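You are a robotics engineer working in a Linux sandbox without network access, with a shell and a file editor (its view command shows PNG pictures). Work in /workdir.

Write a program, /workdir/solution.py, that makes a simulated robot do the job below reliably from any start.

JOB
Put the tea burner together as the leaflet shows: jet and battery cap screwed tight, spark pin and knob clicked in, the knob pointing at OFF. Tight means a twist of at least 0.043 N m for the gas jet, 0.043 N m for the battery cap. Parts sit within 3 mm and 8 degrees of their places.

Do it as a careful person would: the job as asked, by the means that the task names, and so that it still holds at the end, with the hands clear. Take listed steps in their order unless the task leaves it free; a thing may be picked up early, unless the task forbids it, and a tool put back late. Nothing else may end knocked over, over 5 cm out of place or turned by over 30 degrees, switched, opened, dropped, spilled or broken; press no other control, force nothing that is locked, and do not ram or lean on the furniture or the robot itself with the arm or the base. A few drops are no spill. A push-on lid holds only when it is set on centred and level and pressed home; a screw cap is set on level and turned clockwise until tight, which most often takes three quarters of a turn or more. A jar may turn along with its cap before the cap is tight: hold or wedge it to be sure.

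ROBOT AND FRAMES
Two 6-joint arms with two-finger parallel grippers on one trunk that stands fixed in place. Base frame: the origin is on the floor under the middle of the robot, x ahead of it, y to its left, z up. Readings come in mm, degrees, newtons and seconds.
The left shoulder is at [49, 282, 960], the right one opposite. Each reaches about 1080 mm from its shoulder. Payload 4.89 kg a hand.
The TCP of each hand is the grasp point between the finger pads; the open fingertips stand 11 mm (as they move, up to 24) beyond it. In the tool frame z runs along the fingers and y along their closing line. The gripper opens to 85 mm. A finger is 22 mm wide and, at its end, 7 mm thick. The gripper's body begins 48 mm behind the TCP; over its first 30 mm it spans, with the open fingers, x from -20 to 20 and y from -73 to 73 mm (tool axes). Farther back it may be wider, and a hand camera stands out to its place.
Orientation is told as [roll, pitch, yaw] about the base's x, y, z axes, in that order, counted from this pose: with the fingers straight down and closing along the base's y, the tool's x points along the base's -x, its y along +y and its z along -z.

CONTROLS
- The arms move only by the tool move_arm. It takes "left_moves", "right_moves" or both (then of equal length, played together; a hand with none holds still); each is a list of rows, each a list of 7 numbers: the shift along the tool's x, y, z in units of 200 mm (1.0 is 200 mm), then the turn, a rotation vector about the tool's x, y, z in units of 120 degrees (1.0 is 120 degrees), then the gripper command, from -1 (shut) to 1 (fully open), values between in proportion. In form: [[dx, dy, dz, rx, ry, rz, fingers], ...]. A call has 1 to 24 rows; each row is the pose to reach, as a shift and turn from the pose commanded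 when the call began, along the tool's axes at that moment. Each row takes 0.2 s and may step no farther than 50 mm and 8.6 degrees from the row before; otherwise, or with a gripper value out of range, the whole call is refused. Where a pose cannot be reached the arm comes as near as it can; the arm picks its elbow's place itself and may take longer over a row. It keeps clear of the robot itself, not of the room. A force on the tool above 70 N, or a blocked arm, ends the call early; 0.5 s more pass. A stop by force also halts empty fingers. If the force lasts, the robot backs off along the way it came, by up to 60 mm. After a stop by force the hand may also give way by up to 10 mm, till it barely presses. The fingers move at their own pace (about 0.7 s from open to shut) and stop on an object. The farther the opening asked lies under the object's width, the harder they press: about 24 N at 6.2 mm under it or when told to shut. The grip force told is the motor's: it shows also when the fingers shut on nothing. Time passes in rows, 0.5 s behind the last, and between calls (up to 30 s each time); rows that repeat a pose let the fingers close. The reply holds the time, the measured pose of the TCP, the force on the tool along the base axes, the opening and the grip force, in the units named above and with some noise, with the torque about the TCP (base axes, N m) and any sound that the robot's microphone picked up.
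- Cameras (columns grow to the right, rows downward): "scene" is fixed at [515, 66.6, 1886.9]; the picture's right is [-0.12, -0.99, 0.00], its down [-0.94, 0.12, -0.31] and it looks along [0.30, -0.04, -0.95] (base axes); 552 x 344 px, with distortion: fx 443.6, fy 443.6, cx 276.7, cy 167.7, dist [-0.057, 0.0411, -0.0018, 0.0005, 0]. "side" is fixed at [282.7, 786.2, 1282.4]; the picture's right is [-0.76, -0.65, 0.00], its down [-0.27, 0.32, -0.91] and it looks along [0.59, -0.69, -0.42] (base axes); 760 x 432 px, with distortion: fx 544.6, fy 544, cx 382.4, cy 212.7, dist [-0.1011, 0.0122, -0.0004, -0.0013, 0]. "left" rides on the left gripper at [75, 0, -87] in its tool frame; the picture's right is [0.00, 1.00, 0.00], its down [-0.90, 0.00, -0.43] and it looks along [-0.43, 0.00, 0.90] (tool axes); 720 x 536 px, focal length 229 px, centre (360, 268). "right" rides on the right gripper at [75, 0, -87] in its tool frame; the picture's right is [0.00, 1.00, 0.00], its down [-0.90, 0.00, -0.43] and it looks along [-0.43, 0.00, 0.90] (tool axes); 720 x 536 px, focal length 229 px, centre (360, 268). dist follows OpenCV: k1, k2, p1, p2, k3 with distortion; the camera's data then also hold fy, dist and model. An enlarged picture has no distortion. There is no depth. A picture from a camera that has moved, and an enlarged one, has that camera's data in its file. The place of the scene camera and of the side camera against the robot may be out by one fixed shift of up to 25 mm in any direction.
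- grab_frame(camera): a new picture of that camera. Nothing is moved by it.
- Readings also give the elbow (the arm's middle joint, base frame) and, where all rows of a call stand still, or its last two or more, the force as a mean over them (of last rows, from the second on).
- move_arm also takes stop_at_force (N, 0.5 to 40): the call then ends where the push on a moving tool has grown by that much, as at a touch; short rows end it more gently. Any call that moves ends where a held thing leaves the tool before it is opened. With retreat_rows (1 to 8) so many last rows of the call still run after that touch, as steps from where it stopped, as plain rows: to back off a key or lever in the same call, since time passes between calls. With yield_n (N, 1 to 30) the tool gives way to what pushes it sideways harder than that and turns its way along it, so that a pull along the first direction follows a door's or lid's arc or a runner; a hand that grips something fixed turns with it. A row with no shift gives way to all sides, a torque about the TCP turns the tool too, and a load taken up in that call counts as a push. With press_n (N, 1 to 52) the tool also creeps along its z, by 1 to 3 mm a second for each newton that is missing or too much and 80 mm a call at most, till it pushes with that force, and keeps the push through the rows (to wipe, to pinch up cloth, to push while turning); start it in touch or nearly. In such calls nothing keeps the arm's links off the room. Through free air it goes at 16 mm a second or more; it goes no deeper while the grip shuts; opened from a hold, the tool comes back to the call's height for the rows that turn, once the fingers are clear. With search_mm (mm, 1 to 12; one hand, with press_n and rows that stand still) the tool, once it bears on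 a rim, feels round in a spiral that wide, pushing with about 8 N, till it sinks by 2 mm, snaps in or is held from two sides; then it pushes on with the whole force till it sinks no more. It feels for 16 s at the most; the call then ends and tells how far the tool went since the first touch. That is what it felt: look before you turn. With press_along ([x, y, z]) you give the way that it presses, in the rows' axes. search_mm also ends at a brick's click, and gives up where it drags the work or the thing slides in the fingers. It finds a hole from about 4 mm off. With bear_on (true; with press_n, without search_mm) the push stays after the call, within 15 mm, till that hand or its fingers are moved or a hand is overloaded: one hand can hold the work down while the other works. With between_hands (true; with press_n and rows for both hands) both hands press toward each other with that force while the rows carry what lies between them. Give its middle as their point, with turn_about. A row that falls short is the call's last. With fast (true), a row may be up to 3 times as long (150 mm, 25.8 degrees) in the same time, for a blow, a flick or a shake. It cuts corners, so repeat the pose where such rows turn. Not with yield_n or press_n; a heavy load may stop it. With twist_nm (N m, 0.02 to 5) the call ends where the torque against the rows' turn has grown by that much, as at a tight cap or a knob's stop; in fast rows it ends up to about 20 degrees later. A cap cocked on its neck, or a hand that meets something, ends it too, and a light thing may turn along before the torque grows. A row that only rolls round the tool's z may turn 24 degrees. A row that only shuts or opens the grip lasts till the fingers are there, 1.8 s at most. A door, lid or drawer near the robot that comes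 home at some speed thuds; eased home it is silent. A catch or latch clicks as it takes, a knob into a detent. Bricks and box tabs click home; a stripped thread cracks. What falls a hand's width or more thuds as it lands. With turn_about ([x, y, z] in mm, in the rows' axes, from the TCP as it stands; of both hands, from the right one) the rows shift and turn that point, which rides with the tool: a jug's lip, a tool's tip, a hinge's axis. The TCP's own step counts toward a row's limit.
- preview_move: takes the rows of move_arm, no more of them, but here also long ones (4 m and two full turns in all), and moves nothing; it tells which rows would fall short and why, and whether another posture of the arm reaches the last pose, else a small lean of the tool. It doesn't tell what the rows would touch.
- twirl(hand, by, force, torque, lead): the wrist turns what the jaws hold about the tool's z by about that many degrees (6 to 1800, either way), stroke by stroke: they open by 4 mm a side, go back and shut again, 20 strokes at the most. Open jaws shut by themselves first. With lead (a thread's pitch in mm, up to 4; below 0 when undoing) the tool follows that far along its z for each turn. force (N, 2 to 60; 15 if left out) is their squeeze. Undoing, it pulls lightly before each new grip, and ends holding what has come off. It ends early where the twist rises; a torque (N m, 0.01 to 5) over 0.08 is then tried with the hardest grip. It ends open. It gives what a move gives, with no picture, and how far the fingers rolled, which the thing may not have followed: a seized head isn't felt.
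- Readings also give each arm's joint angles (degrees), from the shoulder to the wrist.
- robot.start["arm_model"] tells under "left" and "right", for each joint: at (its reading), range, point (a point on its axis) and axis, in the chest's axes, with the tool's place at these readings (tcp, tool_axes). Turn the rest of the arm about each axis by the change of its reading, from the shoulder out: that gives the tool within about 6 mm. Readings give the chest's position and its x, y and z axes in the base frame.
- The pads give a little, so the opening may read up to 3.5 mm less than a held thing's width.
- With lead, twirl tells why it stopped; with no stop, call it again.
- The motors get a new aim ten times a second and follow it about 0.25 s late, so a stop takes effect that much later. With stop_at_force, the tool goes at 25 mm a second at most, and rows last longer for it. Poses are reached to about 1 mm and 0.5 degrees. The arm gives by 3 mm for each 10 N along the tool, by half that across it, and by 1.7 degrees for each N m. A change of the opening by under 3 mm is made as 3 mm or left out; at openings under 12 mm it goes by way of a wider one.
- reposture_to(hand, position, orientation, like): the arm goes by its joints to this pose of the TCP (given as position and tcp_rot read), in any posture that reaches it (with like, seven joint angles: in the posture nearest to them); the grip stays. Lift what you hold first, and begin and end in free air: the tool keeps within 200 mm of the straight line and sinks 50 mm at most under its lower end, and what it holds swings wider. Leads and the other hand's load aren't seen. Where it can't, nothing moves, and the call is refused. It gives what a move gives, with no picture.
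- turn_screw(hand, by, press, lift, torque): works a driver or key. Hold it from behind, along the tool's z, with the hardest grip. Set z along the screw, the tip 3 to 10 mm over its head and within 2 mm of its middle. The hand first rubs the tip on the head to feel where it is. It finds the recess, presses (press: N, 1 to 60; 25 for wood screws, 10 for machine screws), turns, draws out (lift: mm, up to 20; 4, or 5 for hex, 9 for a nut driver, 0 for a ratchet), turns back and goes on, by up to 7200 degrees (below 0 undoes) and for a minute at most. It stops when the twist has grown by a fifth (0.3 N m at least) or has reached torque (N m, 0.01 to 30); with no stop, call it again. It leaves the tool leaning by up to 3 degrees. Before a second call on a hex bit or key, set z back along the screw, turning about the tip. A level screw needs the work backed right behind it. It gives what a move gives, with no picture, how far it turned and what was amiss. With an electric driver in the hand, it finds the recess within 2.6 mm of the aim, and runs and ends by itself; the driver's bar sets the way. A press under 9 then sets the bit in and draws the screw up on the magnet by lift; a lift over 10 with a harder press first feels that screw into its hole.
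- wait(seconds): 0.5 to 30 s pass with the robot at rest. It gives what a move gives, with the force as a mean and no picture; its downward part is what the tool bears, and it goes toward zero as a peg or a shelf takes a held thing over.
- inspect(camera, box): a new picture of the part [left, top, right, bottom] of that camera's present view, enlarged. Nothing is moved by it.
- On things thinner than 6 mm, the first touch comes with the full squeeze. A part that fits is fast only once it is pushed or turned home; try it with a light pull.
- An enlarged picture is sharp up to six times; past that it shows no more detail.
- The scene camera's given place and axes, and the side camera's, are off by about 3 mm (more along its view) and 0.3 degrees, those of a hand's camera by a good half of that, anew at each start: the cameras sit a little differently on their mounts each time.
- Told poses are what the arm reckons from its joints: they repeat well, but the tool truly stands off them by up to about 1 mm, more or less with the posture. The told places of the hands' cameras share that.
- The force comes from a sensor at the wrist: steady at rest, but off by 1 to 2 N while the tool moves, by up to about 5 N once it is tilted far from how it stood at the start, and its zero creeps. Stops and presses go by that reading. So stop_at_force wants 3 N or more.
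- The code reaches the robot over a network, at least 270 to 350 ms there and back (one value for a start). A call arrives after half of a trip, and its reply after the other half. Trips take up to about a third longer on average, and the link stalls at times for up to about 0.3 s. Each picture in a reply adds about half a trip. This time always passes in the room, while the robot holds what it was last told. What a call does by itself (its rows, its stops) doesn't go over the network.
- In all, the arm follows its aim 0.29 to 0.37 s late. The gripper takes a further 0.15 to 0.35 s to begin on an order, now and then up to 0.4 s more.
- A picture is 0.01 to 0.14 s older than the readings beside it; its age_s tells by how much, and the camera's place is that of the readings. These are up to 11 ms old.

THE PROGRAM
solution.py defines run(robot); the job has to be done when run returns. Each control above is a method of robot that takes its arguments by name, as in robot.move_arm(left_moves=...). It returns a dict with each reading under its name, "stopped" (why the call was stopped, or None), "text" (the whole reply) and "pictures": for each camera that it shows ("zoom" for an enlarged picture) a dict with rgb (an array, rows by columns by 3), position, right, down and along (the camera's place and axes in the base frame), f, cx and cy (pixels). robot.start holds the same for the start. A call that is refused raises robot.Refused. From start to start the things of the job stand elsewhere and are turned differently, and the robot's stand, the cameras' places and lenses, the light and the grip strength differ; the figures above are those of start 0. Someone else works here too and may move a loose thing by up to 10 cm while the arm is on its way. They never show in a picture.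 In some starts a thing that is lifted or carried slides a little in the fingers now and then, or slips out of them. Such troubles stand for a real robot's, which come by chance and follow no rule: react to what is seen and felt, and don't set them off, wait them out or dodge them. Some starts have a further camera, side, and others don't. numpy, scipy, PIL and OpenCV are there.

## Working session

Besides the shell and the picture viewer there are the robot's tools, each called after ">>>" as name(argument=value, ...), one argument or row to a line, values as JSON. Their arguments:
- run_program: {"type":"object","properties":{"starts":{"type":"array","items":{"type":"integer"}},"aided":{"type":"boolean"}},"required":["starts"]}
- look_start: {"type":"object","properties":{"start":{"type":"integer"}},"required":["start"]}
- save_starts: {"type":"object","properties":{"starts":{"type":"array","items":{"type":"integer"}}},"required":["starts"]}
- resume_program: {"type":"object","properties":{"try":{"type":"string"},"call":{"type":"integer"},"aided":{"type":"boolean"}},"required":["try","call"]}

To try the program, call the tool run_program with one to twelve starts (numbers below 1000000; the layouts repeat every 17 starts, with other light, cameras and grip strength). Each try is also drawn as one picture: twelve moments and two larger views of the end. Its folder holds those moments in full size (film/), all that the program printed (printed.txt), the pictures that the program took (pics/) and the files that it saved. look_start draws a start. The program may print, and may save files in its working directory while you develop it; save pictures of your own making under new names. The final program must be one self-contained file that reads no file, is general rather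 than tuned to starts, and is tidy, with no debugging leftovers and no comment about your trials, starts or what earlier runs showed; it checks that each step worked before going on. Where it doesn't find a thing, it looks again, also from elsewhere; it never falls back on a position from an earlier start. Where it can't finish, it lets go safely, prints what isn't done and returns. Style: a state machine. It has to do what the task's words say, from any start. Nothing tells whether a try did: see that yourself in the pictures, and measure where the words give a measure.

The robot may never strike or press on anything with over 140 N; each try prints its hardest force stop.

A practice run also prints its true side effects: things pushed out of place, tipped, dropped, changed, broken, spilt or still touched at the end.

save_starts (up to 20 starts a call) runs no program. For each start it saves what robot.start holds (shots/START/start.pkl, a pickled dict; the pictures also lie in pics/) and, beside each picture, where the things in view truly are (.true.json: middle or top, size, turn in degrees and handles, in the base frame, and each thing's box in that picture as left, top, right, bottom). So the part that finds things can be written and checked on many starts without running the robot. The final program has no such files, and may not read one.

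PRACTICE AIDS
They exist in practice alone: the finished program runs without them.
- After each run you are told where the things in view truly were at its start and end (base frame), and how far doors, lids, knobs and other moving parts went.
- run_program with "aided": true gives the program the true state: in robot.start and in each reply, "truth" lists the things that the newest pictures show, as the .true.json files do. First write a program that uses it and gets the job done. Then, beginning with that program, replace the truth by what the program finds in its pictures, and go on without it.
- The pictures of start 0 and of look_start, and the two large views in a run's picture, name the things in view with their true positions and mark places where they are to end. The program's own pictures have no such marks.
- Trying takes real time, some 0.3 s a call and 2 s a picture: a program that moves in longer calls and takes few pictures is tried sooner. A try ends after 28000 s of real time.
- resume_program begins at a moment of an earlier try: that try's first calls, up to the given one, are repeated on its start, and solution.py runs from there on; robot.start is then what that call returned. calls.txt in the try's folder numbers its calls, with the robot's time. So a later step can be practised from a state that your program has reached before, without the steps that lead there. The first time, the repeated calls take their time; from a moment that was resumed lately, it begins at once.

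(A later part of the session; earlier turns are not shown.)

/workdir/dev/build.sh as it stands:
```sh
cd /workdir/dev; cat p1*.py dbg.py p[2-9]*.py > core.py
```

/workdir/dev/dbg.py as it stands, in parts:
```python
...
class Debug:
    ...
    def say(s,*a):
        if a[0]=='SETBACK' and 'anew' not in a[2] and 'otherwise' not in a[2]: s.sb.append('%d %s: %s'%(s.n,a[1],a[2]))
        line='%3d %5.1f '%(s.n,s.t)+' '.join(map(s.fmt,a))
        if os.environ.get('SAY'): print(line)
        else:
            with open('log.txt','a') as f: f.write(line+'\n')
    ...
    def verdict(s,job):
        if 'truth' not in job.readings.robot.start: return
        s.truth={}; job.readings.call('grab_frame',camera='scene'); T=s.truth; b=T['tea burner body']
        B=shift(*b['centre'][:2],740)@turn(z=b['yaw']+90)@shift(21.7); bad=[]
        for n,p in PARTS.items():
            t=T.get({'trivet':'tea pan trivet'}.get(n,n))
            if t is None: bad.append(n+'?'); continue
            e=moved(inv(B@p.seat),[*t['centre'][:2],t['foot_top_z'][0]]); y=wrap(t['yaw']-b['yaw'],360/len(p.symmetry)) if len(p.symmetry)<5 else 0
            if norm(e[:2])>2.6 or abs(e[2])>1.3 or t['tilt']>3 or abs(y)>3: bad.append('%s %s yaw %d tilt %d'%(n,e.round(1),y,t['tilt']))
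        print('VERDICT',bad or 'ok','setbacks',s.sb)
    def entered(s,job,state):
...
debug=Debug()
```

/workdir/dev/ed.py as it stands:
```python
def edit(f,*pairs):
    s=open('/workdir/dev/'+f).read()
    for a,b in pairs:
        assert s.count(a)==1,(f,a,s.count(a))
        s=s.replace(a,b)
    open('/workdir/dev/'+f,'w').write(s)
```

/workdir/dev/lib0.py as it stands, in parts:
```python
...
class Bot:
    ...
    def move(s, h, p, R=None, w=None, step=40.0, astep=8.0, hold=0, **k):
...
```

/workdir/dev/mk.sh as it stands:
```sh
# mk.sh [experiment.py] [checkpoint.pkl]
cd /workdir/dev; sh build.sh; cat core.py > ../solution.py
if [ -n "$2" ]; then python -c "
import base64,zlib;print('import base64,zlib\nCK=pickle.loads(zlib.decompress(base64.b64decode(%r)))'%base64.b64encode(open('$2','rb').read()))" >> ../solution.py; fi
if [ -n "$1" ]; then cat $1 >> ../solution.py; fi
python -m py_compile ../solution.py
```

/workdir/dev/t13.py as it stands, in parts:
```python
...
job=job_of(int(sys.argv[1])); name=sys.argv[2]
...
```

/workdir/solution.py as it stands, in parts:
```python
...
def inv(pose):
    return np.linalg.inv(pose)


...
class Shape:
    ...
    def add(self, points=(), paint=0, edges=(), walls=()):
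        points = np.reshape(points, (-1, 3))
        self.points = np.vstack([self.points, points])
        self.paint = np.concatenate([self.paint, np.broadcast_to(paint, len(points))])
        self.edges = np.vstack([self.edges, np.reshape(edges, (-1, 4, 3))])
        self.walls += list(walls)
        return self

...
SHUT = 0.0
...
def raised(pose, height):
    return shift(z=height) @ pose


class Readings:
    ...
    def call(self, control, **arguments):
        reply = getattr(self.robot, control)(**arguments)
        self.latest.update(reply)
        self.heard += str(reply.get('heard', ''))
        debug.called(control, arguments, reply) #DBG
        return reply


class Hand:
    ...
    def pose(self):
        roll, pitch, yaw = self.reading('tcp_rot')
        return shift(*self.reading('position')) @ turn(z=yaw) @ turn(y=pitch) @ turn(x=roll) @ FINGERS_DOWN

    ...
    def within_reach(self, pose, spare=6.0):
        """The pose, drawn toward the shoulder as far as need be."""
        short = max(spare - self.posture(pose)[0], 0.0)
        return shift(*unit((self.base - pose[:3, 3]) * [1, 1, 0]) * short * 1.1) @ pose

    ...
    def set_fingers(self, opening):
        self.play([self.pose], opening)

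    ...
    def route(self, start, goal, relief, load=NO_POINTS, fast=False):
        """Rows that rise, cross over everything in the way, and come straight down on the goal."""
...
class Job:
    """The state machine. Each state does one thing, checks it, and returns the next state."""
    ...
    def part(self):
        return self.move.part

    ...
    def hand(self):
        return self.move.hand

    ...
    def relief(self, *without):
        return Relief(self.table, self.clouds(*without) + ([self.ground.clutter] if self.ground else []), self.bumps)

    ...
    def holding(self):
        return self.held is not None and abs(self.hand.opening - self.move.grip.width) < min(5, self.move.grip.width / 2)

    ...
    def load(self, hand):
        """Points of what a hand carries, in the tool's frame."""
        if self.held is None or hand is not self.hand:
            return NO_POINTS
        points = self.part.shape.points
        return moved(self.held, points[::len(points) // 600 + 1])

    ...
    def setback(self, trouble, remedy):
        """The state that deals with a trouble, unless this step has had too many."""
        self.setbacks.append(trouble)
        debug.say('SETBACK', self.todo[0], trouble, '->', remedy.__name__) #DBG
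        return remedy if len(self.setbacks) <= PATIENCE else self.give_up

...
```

```bash
cd /workdir/runs && for f in $(grep -l "slipped out" 0*/log.txt | grep -v ^019); do echo $f; grep -B4 "slipped out" $f | grep -v "^--" | grep -v "== " | cut -c1-330 | sed 's/, / /g' | tail -4; done; cd ../dev; python lg.py 023_start35 172 196 | cut -c1-200
```

```text
013_start12/log.txt
137 337.4     > r 1 {'stop_at_force': 8} [697.9 -430.2 763.4] [0.0 0.0 -14.7] F [0.3 -0.3 0.0] T [0.03 0.05 0.01] w 64.00 0.10 
138 339.4     > r 1  [697.9 -430.1 763.5] [0.0 0.0 -14.7] F [0.3 -0.1 -0.2] T [0.0 0.04 0.01] w 48.10 33.30 
139 341.4     > r 13  [712.7 -324.0 850.2] [-0.4 0.1 -6.3] F [0.4 0.5 -0.1] T [-0.06 0.05 0.0] w 9.10 2.10 stopped in row 6 (right hand): the held thing left the tool; the commanded pose is now the measured one
139 341.4 SETBACK knob collar it slipped out of the fingers -> let_go
017_start18/log.txt
150 353.8     > l 1 {'stop_at_force': 8} [661.6 390.8 777.0] [-0.1 -25.1 -3.0] F [-1.1 0.6 0.2] T [-0.1 -0.08 -0.04] w 20.40 0.00 
151 355.4     > l 1  [661.6 390.8 776.9] [-0.1 -25.1 -2.6] F [-1.6 0.6 -0.1] T [-0.07 -0.21 -0.03] w 4.80 30.40 
152 357.5     > l 19  [702.6 254.0 873.4] [0.2 -24.8 -2.9] F [-1.1 0.7 0.3] T [-0.11 -0.09 -0.06] w 0.00 24.10 stopped in row 7 (left hand): the held thing left the tool; the commanded pose is now the measured one
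152 357.5 SETBACK trivet it slipped out of the fingers -> let_go
017_start20/log.txt
162 362.1     > l 1 {'stop_at_force': 8} [950.1 396.9 816.3] [0.0 -0.4 53.0] F [-0.4 -0.1 1.6] T [0.02 -0.05 0.01] w 62.00 0.10 
163 364.3     > l 1  [950.1 396.8 816.5] [0.0 -0.4 53.0] F [0.0 -0.1 1.3] T [0.11 -0.03 -0.02] w 46.80 29.60 
164 366.8     > l 14  [909.0 240.9 939.0] [-0.3 -0.3 48.7] F [-0.3 -0.4 0.8] T [0.05 -0.03 -0.01] w 0.00 21.90 stopped in row 8 (left hand): the held thing left the tool; the commanded pose is now the measured one
164 366.8 SETBACK pan support it slipped out of the fingers -> let_go
017_start24/log.txt
107 238.5     > l 1 {'stop_at_force': 8} [789.4 198.9 774.7] [0.0 -0.1 3.8] F [-0.1 0.5 0.4] T [-0.06 -0.03 0.03] w 66.30 0.00 
108 241.0     > l 1  [789.4 198.8 774.7] [0.0 -0.1 3.8] F [-0.4 0.5 0.8] T [-0.08 -0.04 0.03] w 50.00 27.80 
109 242.7     > l 5  [754.0 197.1 790.5] [-0.1 0.0 4.6] F [0.4 -0.2 0.7] T [0.05 0.06 0.02] w 23.90 2.00 stopped in row 5 (left hand): the held thing left the tool; the commanded pose is now the measured one
109 242.7 SETBACK spark pin it slipped out of the fingers -> let_go
023_start35/log.txt
174 413.1     > r 1 {'stop_at_force': 8} [695.2 -362.1 762.8] [0.1 0.1 -0.2] F [-0.1 0.7 0.4] T [-0.1 0.0 0.02] w 64.40 0.10 
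175 415.6     > r 1  [695.2 -362.1 762.9] [0.1 0.1 -0.2] F [-0.1 0.6 0.4] T [-0.1 -0.02 0.02] w 47.60 28.60 
176 417.9     > r 10  [720.7 -241.8 867.2] [0.1 0.1 9.9] F [-0.1 1.1 1.0] T [-0.16 -0.03 0.0] w 0.00 23.80 stopped in row 7 (right hand): the held thing left the tool; the commanded pose is now the measured one
176 417.9 SETBACK knob collar it slipped out of the fingers -> let_go
173 SEEN knob collar [695.6 -362.9 739.6 y 0.0 t 0.0] 0.59 moved [-0.5 0.2 0.0] turn [0.0 0.0 0.0]
176 SETBACK knob collar it slipped out of the fingers -> let_go
182 SURVEY body [861.0 -163.0] gas jet [863.0 -162.0] drip ring [863.0 -162.0] spark pin [899.0 -164.0] burner cup [864.0 -163.0] flame ring [864.0 -163.0] burner cap [864.0 -163.0] pan support [863.0
182 LEAD knob collar [705.9 -318.4 748.1 y 90.9 t 178.7]
187 MADE OUT knob collar [705.2 -317.5 739.6 y -14.6 t 0.0] 0.71 moved [-0.7 0.9 -8.5] turn [140.8 110.7 1.5]
188 PLAN knob collar 0.20 right final w 48 64 pick [705.2 -317.5 762.8 y -119.6 t 180.0] spare 275 roll -63 place [726.8 -215.5 832.8 y -167.9 t 180.0] spare 221 roll -6
190 SEEN knob collar [705.2 -317.1 739.6 y -14.6 t 0.0] 0.54 moved [-0.0 0.4 0.0] turn [0.0 -0.0 0.0]
194 HELD knob collar [726.7 -216.4 830.4 y 12.3 t 1.3] 0.74 moved [-0.1 -0.1 -0.2] turn [0.3 1.2 0.0]
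195 WIDE body [861.2 -161.9 739.9 y -2.8 t 0.0] 0.55 moved [-1.5 0.4 0.3] turn [0.0 0.0 0.1]
195 MATE body [861.4 -161.2 740.0 y -2.7 t 0.0] 0.82 moved [0.1 0.7 0.4] turn [0.0 0.0 0.2]
```

```bash
cd /workdir/dev && cat > x9.py <<'EOF'

_carry=Job.carry; _dropped=set(); _rng=[]
DROP=0.55
def carry(job):
    if not _rng: _rng.append(np.random.default_rng(int(job.readings.robot.start['left_position'][0]*10+job.readings.robot.start['right_position'][0]*1000)))
    rng=_rng[0]; hand,move,name=job.hand,job.move,job.part.name
    if name in _dropped: return _carry(job)
    _dropped.add(name)
    if rng.random()>DROP: return _carry(job)
    goal=hand.within_reach(raised(move.target,job.part.entry+12 if move.final else 15)@inv(job.held),2)
    rows=hand.route(hand.pose,goal,job.relief(),job.load(hand))[:22]; k=min(int(rng.integers(3,7)),len(rows)-2)
    args=hand.rows(rows[:k+2])
    for r in args[hand.name+'_moves'][k-1:]: r[6]=min(1,2*(move.grip.width+30)/85-1)
    job.readings.call('move_arm',**args); hand.set_fingers(min(85,move.grip.width+30)); hand.set_fingers(SHUT)
    debug.say('DROPPED',name,'row',k,'of',len(rows),hand.pose@job.held)
    if job.holding(): return _carry(job)
    return job.setback('DROP',job.let_go)
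Job.carry=carry
EOF
sh mk.sh x9.py; cat > /tmp/e.py <<'EOF'
import sys; sys.path.insert(0,'/workdir/dev')
from ed import edit
edit('dbg.py',("""s.sb.append('%d %s: %s'%(s.n,a[1],a[2]))""","""s.sb.append('%d %s: %s'%(s.n,a[1].split()[-1],a[2].replace('it was ','').replace('it ','')[:16]))"""),
("""bad.append('%s %s yaw %d tilt %d'%(n,e.round(1),y,t['tilt']))""","""bad.append('%s %s yaw %d tilt %d'%(n,e.round(1),y,t['tilt']) if n in job.done else '-')"""),
("""print('VERDICT',bad or 'ok','setbacks',s.sb)""","""print('VERDICT',bad or 'ok','setbacks',' / '.join(s.sb))"""))
EOF
python /tmp/e.py; sh mk.sh x9.py; tail -5 ../solution.py
```

```text
    job.readings.call('move_arm',**args); hand.set_fingers(min(85,move.grip.width+30)); hand.set_fingers(SHUT)
    debug.say('DROPPED',name,'row',k,'of',len(rows),hand.pose@job.held)
    if job.holding(): return _carry(job)
    return job.setback('DROP',job.let_go)
Job.carry=carry
```

>>> run_program(
  starts=[36,38,40,46],
  aided=true,
)

```text
start 36: the program ran to its end; ended at 416 s after 99 calls; force stops 0; side effects: none; picture: runs/024_start36/film.png
truly, at the start (base frame, mm): tea burner body middle [838.0, 50.0, 785.0], turned -90.0 degrees; drip ring middle [1001.0, -291.0, 748.0], turned 156.0 degrees; burner cup middle [902.0, -140.0, 756.0], turned -32.0 degrees; flame ring middle [796.0, -133.0, 748.0], turned -128.0 degrees; burner cap middle [737.0, -301.0, 746.0], turned 66.0 degrees; pan support middle [902.0, 448.0, 772.0], turned -177.0 degrees; tea pan trivet middle [697.0, 433.0, 750.0], turned -171.0 degrees; knob collar middle [1000.0, -119.0, 744.0], turned 45.0 degrees; battery middle [667.0, 80.0, 765.0], turned -176.0 degrees; gas jet middle [667.0, -122.0, 746.0], turned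 -8.0 degrees; spark pin middle [667.0, 160.0, 745.0], turned 138.0 degrees; gas knob middle [952.0, 211.0, 753.0], turned -92.0 degrees; battery cap middle [885.0, 260.0, 752.0], turned 108.0 degrees; parts block middle [725.0, 230.0, 751.0], turned -90.0 degrees
truly, at the end (base frame, mm): tea burner body middle [838.0, 50.0, 785.0], turned -90.0 degrees; drip ring middle [1001.0, -291.0, 748.0], turned 156.0 degrees; burner cup middle [902.0, -140.0, 756.0], turned -32.0 degrees; flame ring middle [796.0, -133.0, 748.0], turned -128.0 degrees; burner cap middle [737.0, -301.0, 746.0], turned 66.0 degrees; pan support middle [902.0, 448.0, 772.0], turned -177.0 degrees; tea pan trivet middle [697.0, 433.0, 750.0], turned -171.0 degrees; knob collar middle [1000.0, -119.0, 744.0], turned 45.0 degrees; battery middle [667.0, 80.0, 765.0], turned -176.0 degrees; gas jet middle [872.0, 98.0, 817.0], turned 167.0 degrees; spark pin middle [667.0, 160.0, 745.0], turned 138.0 degrees; gas knob middle [952.0, 211.0, 753.0], turned -92.0 degrees; battery cap middle [885.0, 260.0, 752.0], turned 108.0 degrees
Stopped at the gas jet: no grip on it is free. Not done: gas jet, drip ring, spark pin, burner cup, flame ring, burner cap, pan support, trivet, knob collar, gas knob, battery, battery cap.
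VERDICT ['-', '-', '-', '-', '-', '-', '-', '-', '-', '-', '-', '-'] setbacks 17 jet: DROP / 28 jet: no grip on is fr / 45 jet: did not come tig / 46 jet: had to be unscre / 52 jet: did not come tig / 53 jet: had to be unscre / 65 jet: came off its thr / 76 jet: no grip on is fr / 80 jet: no grip on is fr / 84 jet: no grip on is fr / 88 jet: no grip on is fr / 92 jet: no grip on is fr / 96 jet: no grip on is fr

start 38: the program ran to its end; ended at 1072 s after 411 calls; force stops 0; side effects: none; picture: runs/024_start38/film.png
truly, at the start (base frame, mm): tea burner body middle [876.0, -74.0, 785.0], turned -92.0 degrees; drip ring middle [974.0, -521.0, 748.0], turned 70.0 degrees; burner cup middle [956.0, -364.0, 756.0], turned 106.0 degrees; flame ring middle [744.0, -331.0, 748.0], turned 17.0 degrees; burner cap middle [854.0, -265.0, 746.0], turned -88.0 degrees; pan support middle [960.0, 335.0, 772.0], turned 55.0 degrees; tea pan trivet middle [768.0, 324.0, 750.0], turned 173.0 degrees; knob collar middle [714.0, -420.0, 744.0], turned 141.0 degrees; battery middle [744.0, 77.0, 765.0], turned 66.0 degrees; gas jet middle [792.0, -238.0, 746.0], turned -129.0 degrees; spark pin middle [784.0, 131.0, 745.0], turned -113.0 degrees; gas knob middle [1063.0, 151.0, 753.0], turned -48.0 degrees; battery cap middle [924.0, 152.0, 752.0], turned 8.0 degrees; parts block middle [767.0, 167.0, 751.0], turned -99.0 degrees
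truly, at the end (base frame, mm): tea burner body middle [876.0, -74.0, 785.0], turned -92.0 degrees; drip ring middle [898.0, -75.0, 818.0], turned -92.0 degrees; burner cup middle [899.0, -75.0, 830.0], turned 121.0 degrees; flame ring middle [899.0, -75.0, 848.0], turned 52.0 degrees; burner cap middle [899.0, -75.0, 856.0], turned 10.0 degrees; pan support middle [898.0, -76.0, 842.0], turned -2.0 degrees; tea pan trivet middle [898.0, -76.0, 877.0], turned 88.0 degrees; knob collar middle [763.0, -129.0, 814.0], turned 170.0 degrees; battery middle [768.0, -5.0, 807.0], turned 109.0 degrees; gas jet middle [899.0, -75.0, 829.0], turned 73.0 degrees; spark pin middle [935.0, -77.0, 830.0], turned -170.0 degrees; gas knob middle [764.0, -130.0, 832.0], turned -95.0 degrees; battery cap middle [900.0, 140.0, 754.0], turned 1.0 degrees
Stopped at the battery cap: no grip on it is free. Not done: battery cap.
VERDICT ['-'] setbacks 88 pin: no grip on is fr / 130 cup: DROP / 162 ring: DROP / 194 cap: DROP / 227 support: DROP / 241 support: not where had be / 267 trivet: DROP / 343 cap: DROP / 368 cap: no grip on is fr / 376 cap: no grip on is fr / 380 cap: no grip on is fr / 384 cap: no grip on is fr / 388 cap: no grip on is fr / 392 cap: no grip on is fr / 396 cap: no grip on is fr / 400 cap: no grip on is fr / 404 cap: no grip on is fr / 408 cap: no grip on is fr

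start 40: the program ran to its end; ended at 912 s after 245 calls; force stops 0; side effects: none; picture: runs/024_start40/film.png
truly, at the start (base frame, mm): tea burner body middle [854.0, -104.0, 785.0], turned -95.0 degrees; drip ring middle [1027.0, -475.0, 748.0], turned 171.0 degrees; burner cup middle [850.0, -304.0, 756.0], turned 41.0 degrees; flame ring middle [719.0, -368.0, 748.0], turned -61.0 degrees; burner cap middle [848.0, -503.0, 746.0], turned -130.0 degrees; pan support middle [915.0, 335.0, 772.0], turned 8.0 degrees; tea pan trivet middle [717.0, 237.0, 750.0], turned 79.0 degrees; knob collar middle [734.0, -281.0, 744.0], turned 85.0 degrees; battery middle [661.0, 39.0, 765.0], turned -6.0 degrees; gas jet middle [649.0, -329.0, 746.0], turned 5.0 degrees; spark pin middle [797.0, 87.0, 745.0], turned -156.0 degrees; gas knob middle [964.0, 87.0, 753.0], turned -65.0 degrees; battery cap middle [877.0, 152.0, 752.0], turned 45.0 degrees; parts block middle [737.0, 113.0, 751.0], turned -119.0 degrees
truly, at the end (base frame, mm): tea burner body middle [854.0, -104.0, 785.0], turned -95.0 degrees; drip ring middle [876.0, -107.0, 818.0], turned -95.0 degrees; burner cup middle [873.0, -142.0, 829.0], turned 45.0 degrees; flame ring middle [719.0, -368.0, 748.0], turned -61.0 degrees; burner cap middle [848.0, -503.0, 746.0], turned -130.0 degrees; pan support middle [915.0, 335.0, 772.0], turned 8.0 degrees; tea pan trivet middle [717.0, 237.0, 750.0], turned 79.0 degrees; knob collar middle [734.0, -281.0, 744.0], turned 85.0 degrees; battery middle [661.0, 39.0, 765.0], turned -6.0 degrees; gas jet middle [876.0, -106.0, 829.0], turned -155.0 degrees; spark pin middle [913.0, -109.0, 831.0], turned -171.0 degrees; gas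 knob middle [964.0, 87.0, 753.0], turned -65.0 degrees; battery cap middle [877.0, 152.0, 752.0], turned 45.0 degrees
solution.py:1336: RuntimeWarning: overflow encountered in square
  near = [np.exp(-0.5 * (gap / tolerance) ** 2) for gap in self.gaps]
Stopped at the burner cup: no grip on it is free. Not done: burner cup, flame ring, burner cap, pan support, trivet, knob collar, gas knob, battery, battery cap.
VERDICT ['-', '-', '-', '-', '-', '-', '-', '-', '-'] setbacks 16 jet: DROP / 70 ring: DROP / 99 pin: no grip on is fr / 106 pin: DROP / 150 cup: DROP / 161 cup: not found again / 170 cup: not found again / 179 cup: not found again / 188 cup: not found again / 200 cup: not where had be / 208 cup: not where had be / 217 cup: not found again / 226 cup: no grip on is fr / 230 cup: no grip on is fr / 234 cup: no grip on is fr / 238 cup: no grip on is fr / 242 cup: no grip on is fr

start 46: the program ran to its end; ended at 1104 s after 385 calls; force stops 0; side effects: none; picture: runs/024_start46/film.png
truly, at the start (base frame, mm): tea burner body middle [857.0, -69.0, 785.0], turned -94.0 degrees; drip ring middle [870.0, -437.0, 748.0], turned -43.0 degrees; burner cup middle [947.0, -272.0, 756.0], turned -141.0 degrees; flame ring middle [791.0, -262.0, 748.0], turned -178.0 degrees; burner cap middle [697.0, -300.0, 746.0], turned -59.0 degrees; pan support middle [976.0, 346.0, 772.0], turned 126.0 degrees; tea pan trivet middle [780.0, 354.0, 750.0], turned 108.0 degrees; knob collar middle [698.0, -430.0, 744.0], turned 77.0 degrees; battery middle [676.0, -27.0, 765.0], turned -93.0 degrees; gas jet middle [660.0, -228.0, 746.0], turned -51.0 degrees; spark pin middle [768.0, 189.0, 745.0], turned 81.0 degrees; gas knob middle [968.0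, 153.0, 753.0], turned -2.0 degrees; battery cap middle [905.0, 117.0, 752.0], turned 34.0 degrees; parts block middle [725.0, 130.0, 751.0], turned -90.0 degrees
truly, at the end (base frame, mm): tea burner body middle [857.0, -69.0, 785.0], turned -94.0 degrees; drip ring middle [880.0, -71.0, 818.0], turned -94.0 degrees; burner cup middle [880.0, -71.0, 830.0], turned -43.0 degrees; flame ring middle [880.0, -71.0, 848.0], turned 171.0 degrees; burner cap middle [880.0, -71.0, 856.0], turned -131.0 degrees; pan support middle [880.0, -71.0, 842.0], turned 176.0 degrees; tea pan trivet middle [881.0, -71.0, 877.0], turned 86.0 degrees; knob collar middle [743.0, -122.0, 814.0], turned 99.0 degrees; battery middle [649.0, -5.0, 747.0], turned -87.0 degrees; gas jet middle [880.0, -70.0, 829.0], turned 146.0 degrees; spark pin middle [916.0, -73.0, 831.0], turned -30.0 degrees; gas knob middle [743.0, -121.0, 832.0], turned -93.0 degrees; battery cap middle [905.0, 117.0, 752.0], turned 34.0 degrees
Stopped at the battery: no grip on it is free. Not done: battery, battery cap.
VERDICT ['-', '-'] setbacks 64 pin: DROP / 108 cup: DROP / 168 ring: DROP / 200 cap: DROP / 246 trivet: DROP / 279 collar: DROP / 327 battery: DROP / 338 battery: no grip on is fr / 342 battery: no grip on is fr / 346 battery: no grip on is fr / 350 battery: no grip on is fr / 354 battery: no grip on is fr / 358 battery: no grip on is fr / 362 battery: no grip on is fr / 366 battery: no grip on is fr / 370 battery: no grip on is fr / 374 battery: no grip on is fr / 378 battery: no grip on is fr / 382 battery: no grip on is fr
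```

```bash
cd /workdir/dev; ls; wc -l p*.py dbg.py; cat build.sh mk.sh; ls ../runs | tail -30
```

```text
aid.py
build.sh
c1.py
core.py
dbg.py
dr.py
dv.py
e1.py
e2.py
e3.py
e4.py
e5.py
ed.py
fake.py
kin0.py
lg.py
lib0.py
m1.py
m2.py
m3.py
m4.py
meas.py
mk.sh
mont.py
old
p1_geometry.py
p2_shapes.py
p3_parts.py
p4_vision.py
p5_arm.py
p6_plan.py
p7_survey.py
p8_hunt.py
p9_job.py
resume.py
s1.py
s2.py
s3.py
s4.py
sv.py
sv2.py
sv3.py
sv4.py
t1.py
t10.py
t11.py
t12.py
t13.py
t14.py
t15.py
t16.py
t17.py
t18.py
t19.py
t2.py
t20.py
t3.py
t4.py
t5.py
t6.py
t7.py
t8.py
t9.py
vs.py
vw.py
x1.py
x2.py
x3.py
x4.py
x5.py
x6.py
x7.py
x8.py
x9.py
    92 p1_geometry.py
   146 p2_shapes.py
    56 p3_parts.py
   151 p4_vision.py
   266 p5_arm.py
   286 p6_plan.py
   216 p7_survey.py
   146 p8_hunt.py
   559 p9_job.py
    82 dbg.py
  2000 total
cd /workdir/dev; cat p1*.py dbg.py p[2-9]*.py > core.py
# mk.sh [experiment.py] [checkpoint.pkl]
cd /workdir/dev; sh build.sh; cat core.py > ../solution.py
if [ -n "$2" ]; then python -c "
import base64,zlib;print('import base64,zlib\nCK=pickle.loads(zlib.decompress(base64.b64decode(%r)))'%base64.b64encode(open('$2','rb').read()))" >> ../solution.py; fi
if [ -n "$1" ]; then cat $1 >> ../solution.py; fi
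python -m py_compile ../solution.py
020_start20
020_start22
020_start28
020_start29
020_start30
020_start32
020_start33
020_start34
020_start42
020_start43
020_start44
020_start48
021_start20
021_start22
022_start28
022_start42
022_start43
022_start44
023_start28
023_start29
023_start30
023_start32
023_start33
023_start35
023_start43
023_start48
024_start36
024_start38
024_start40
024_start46
```

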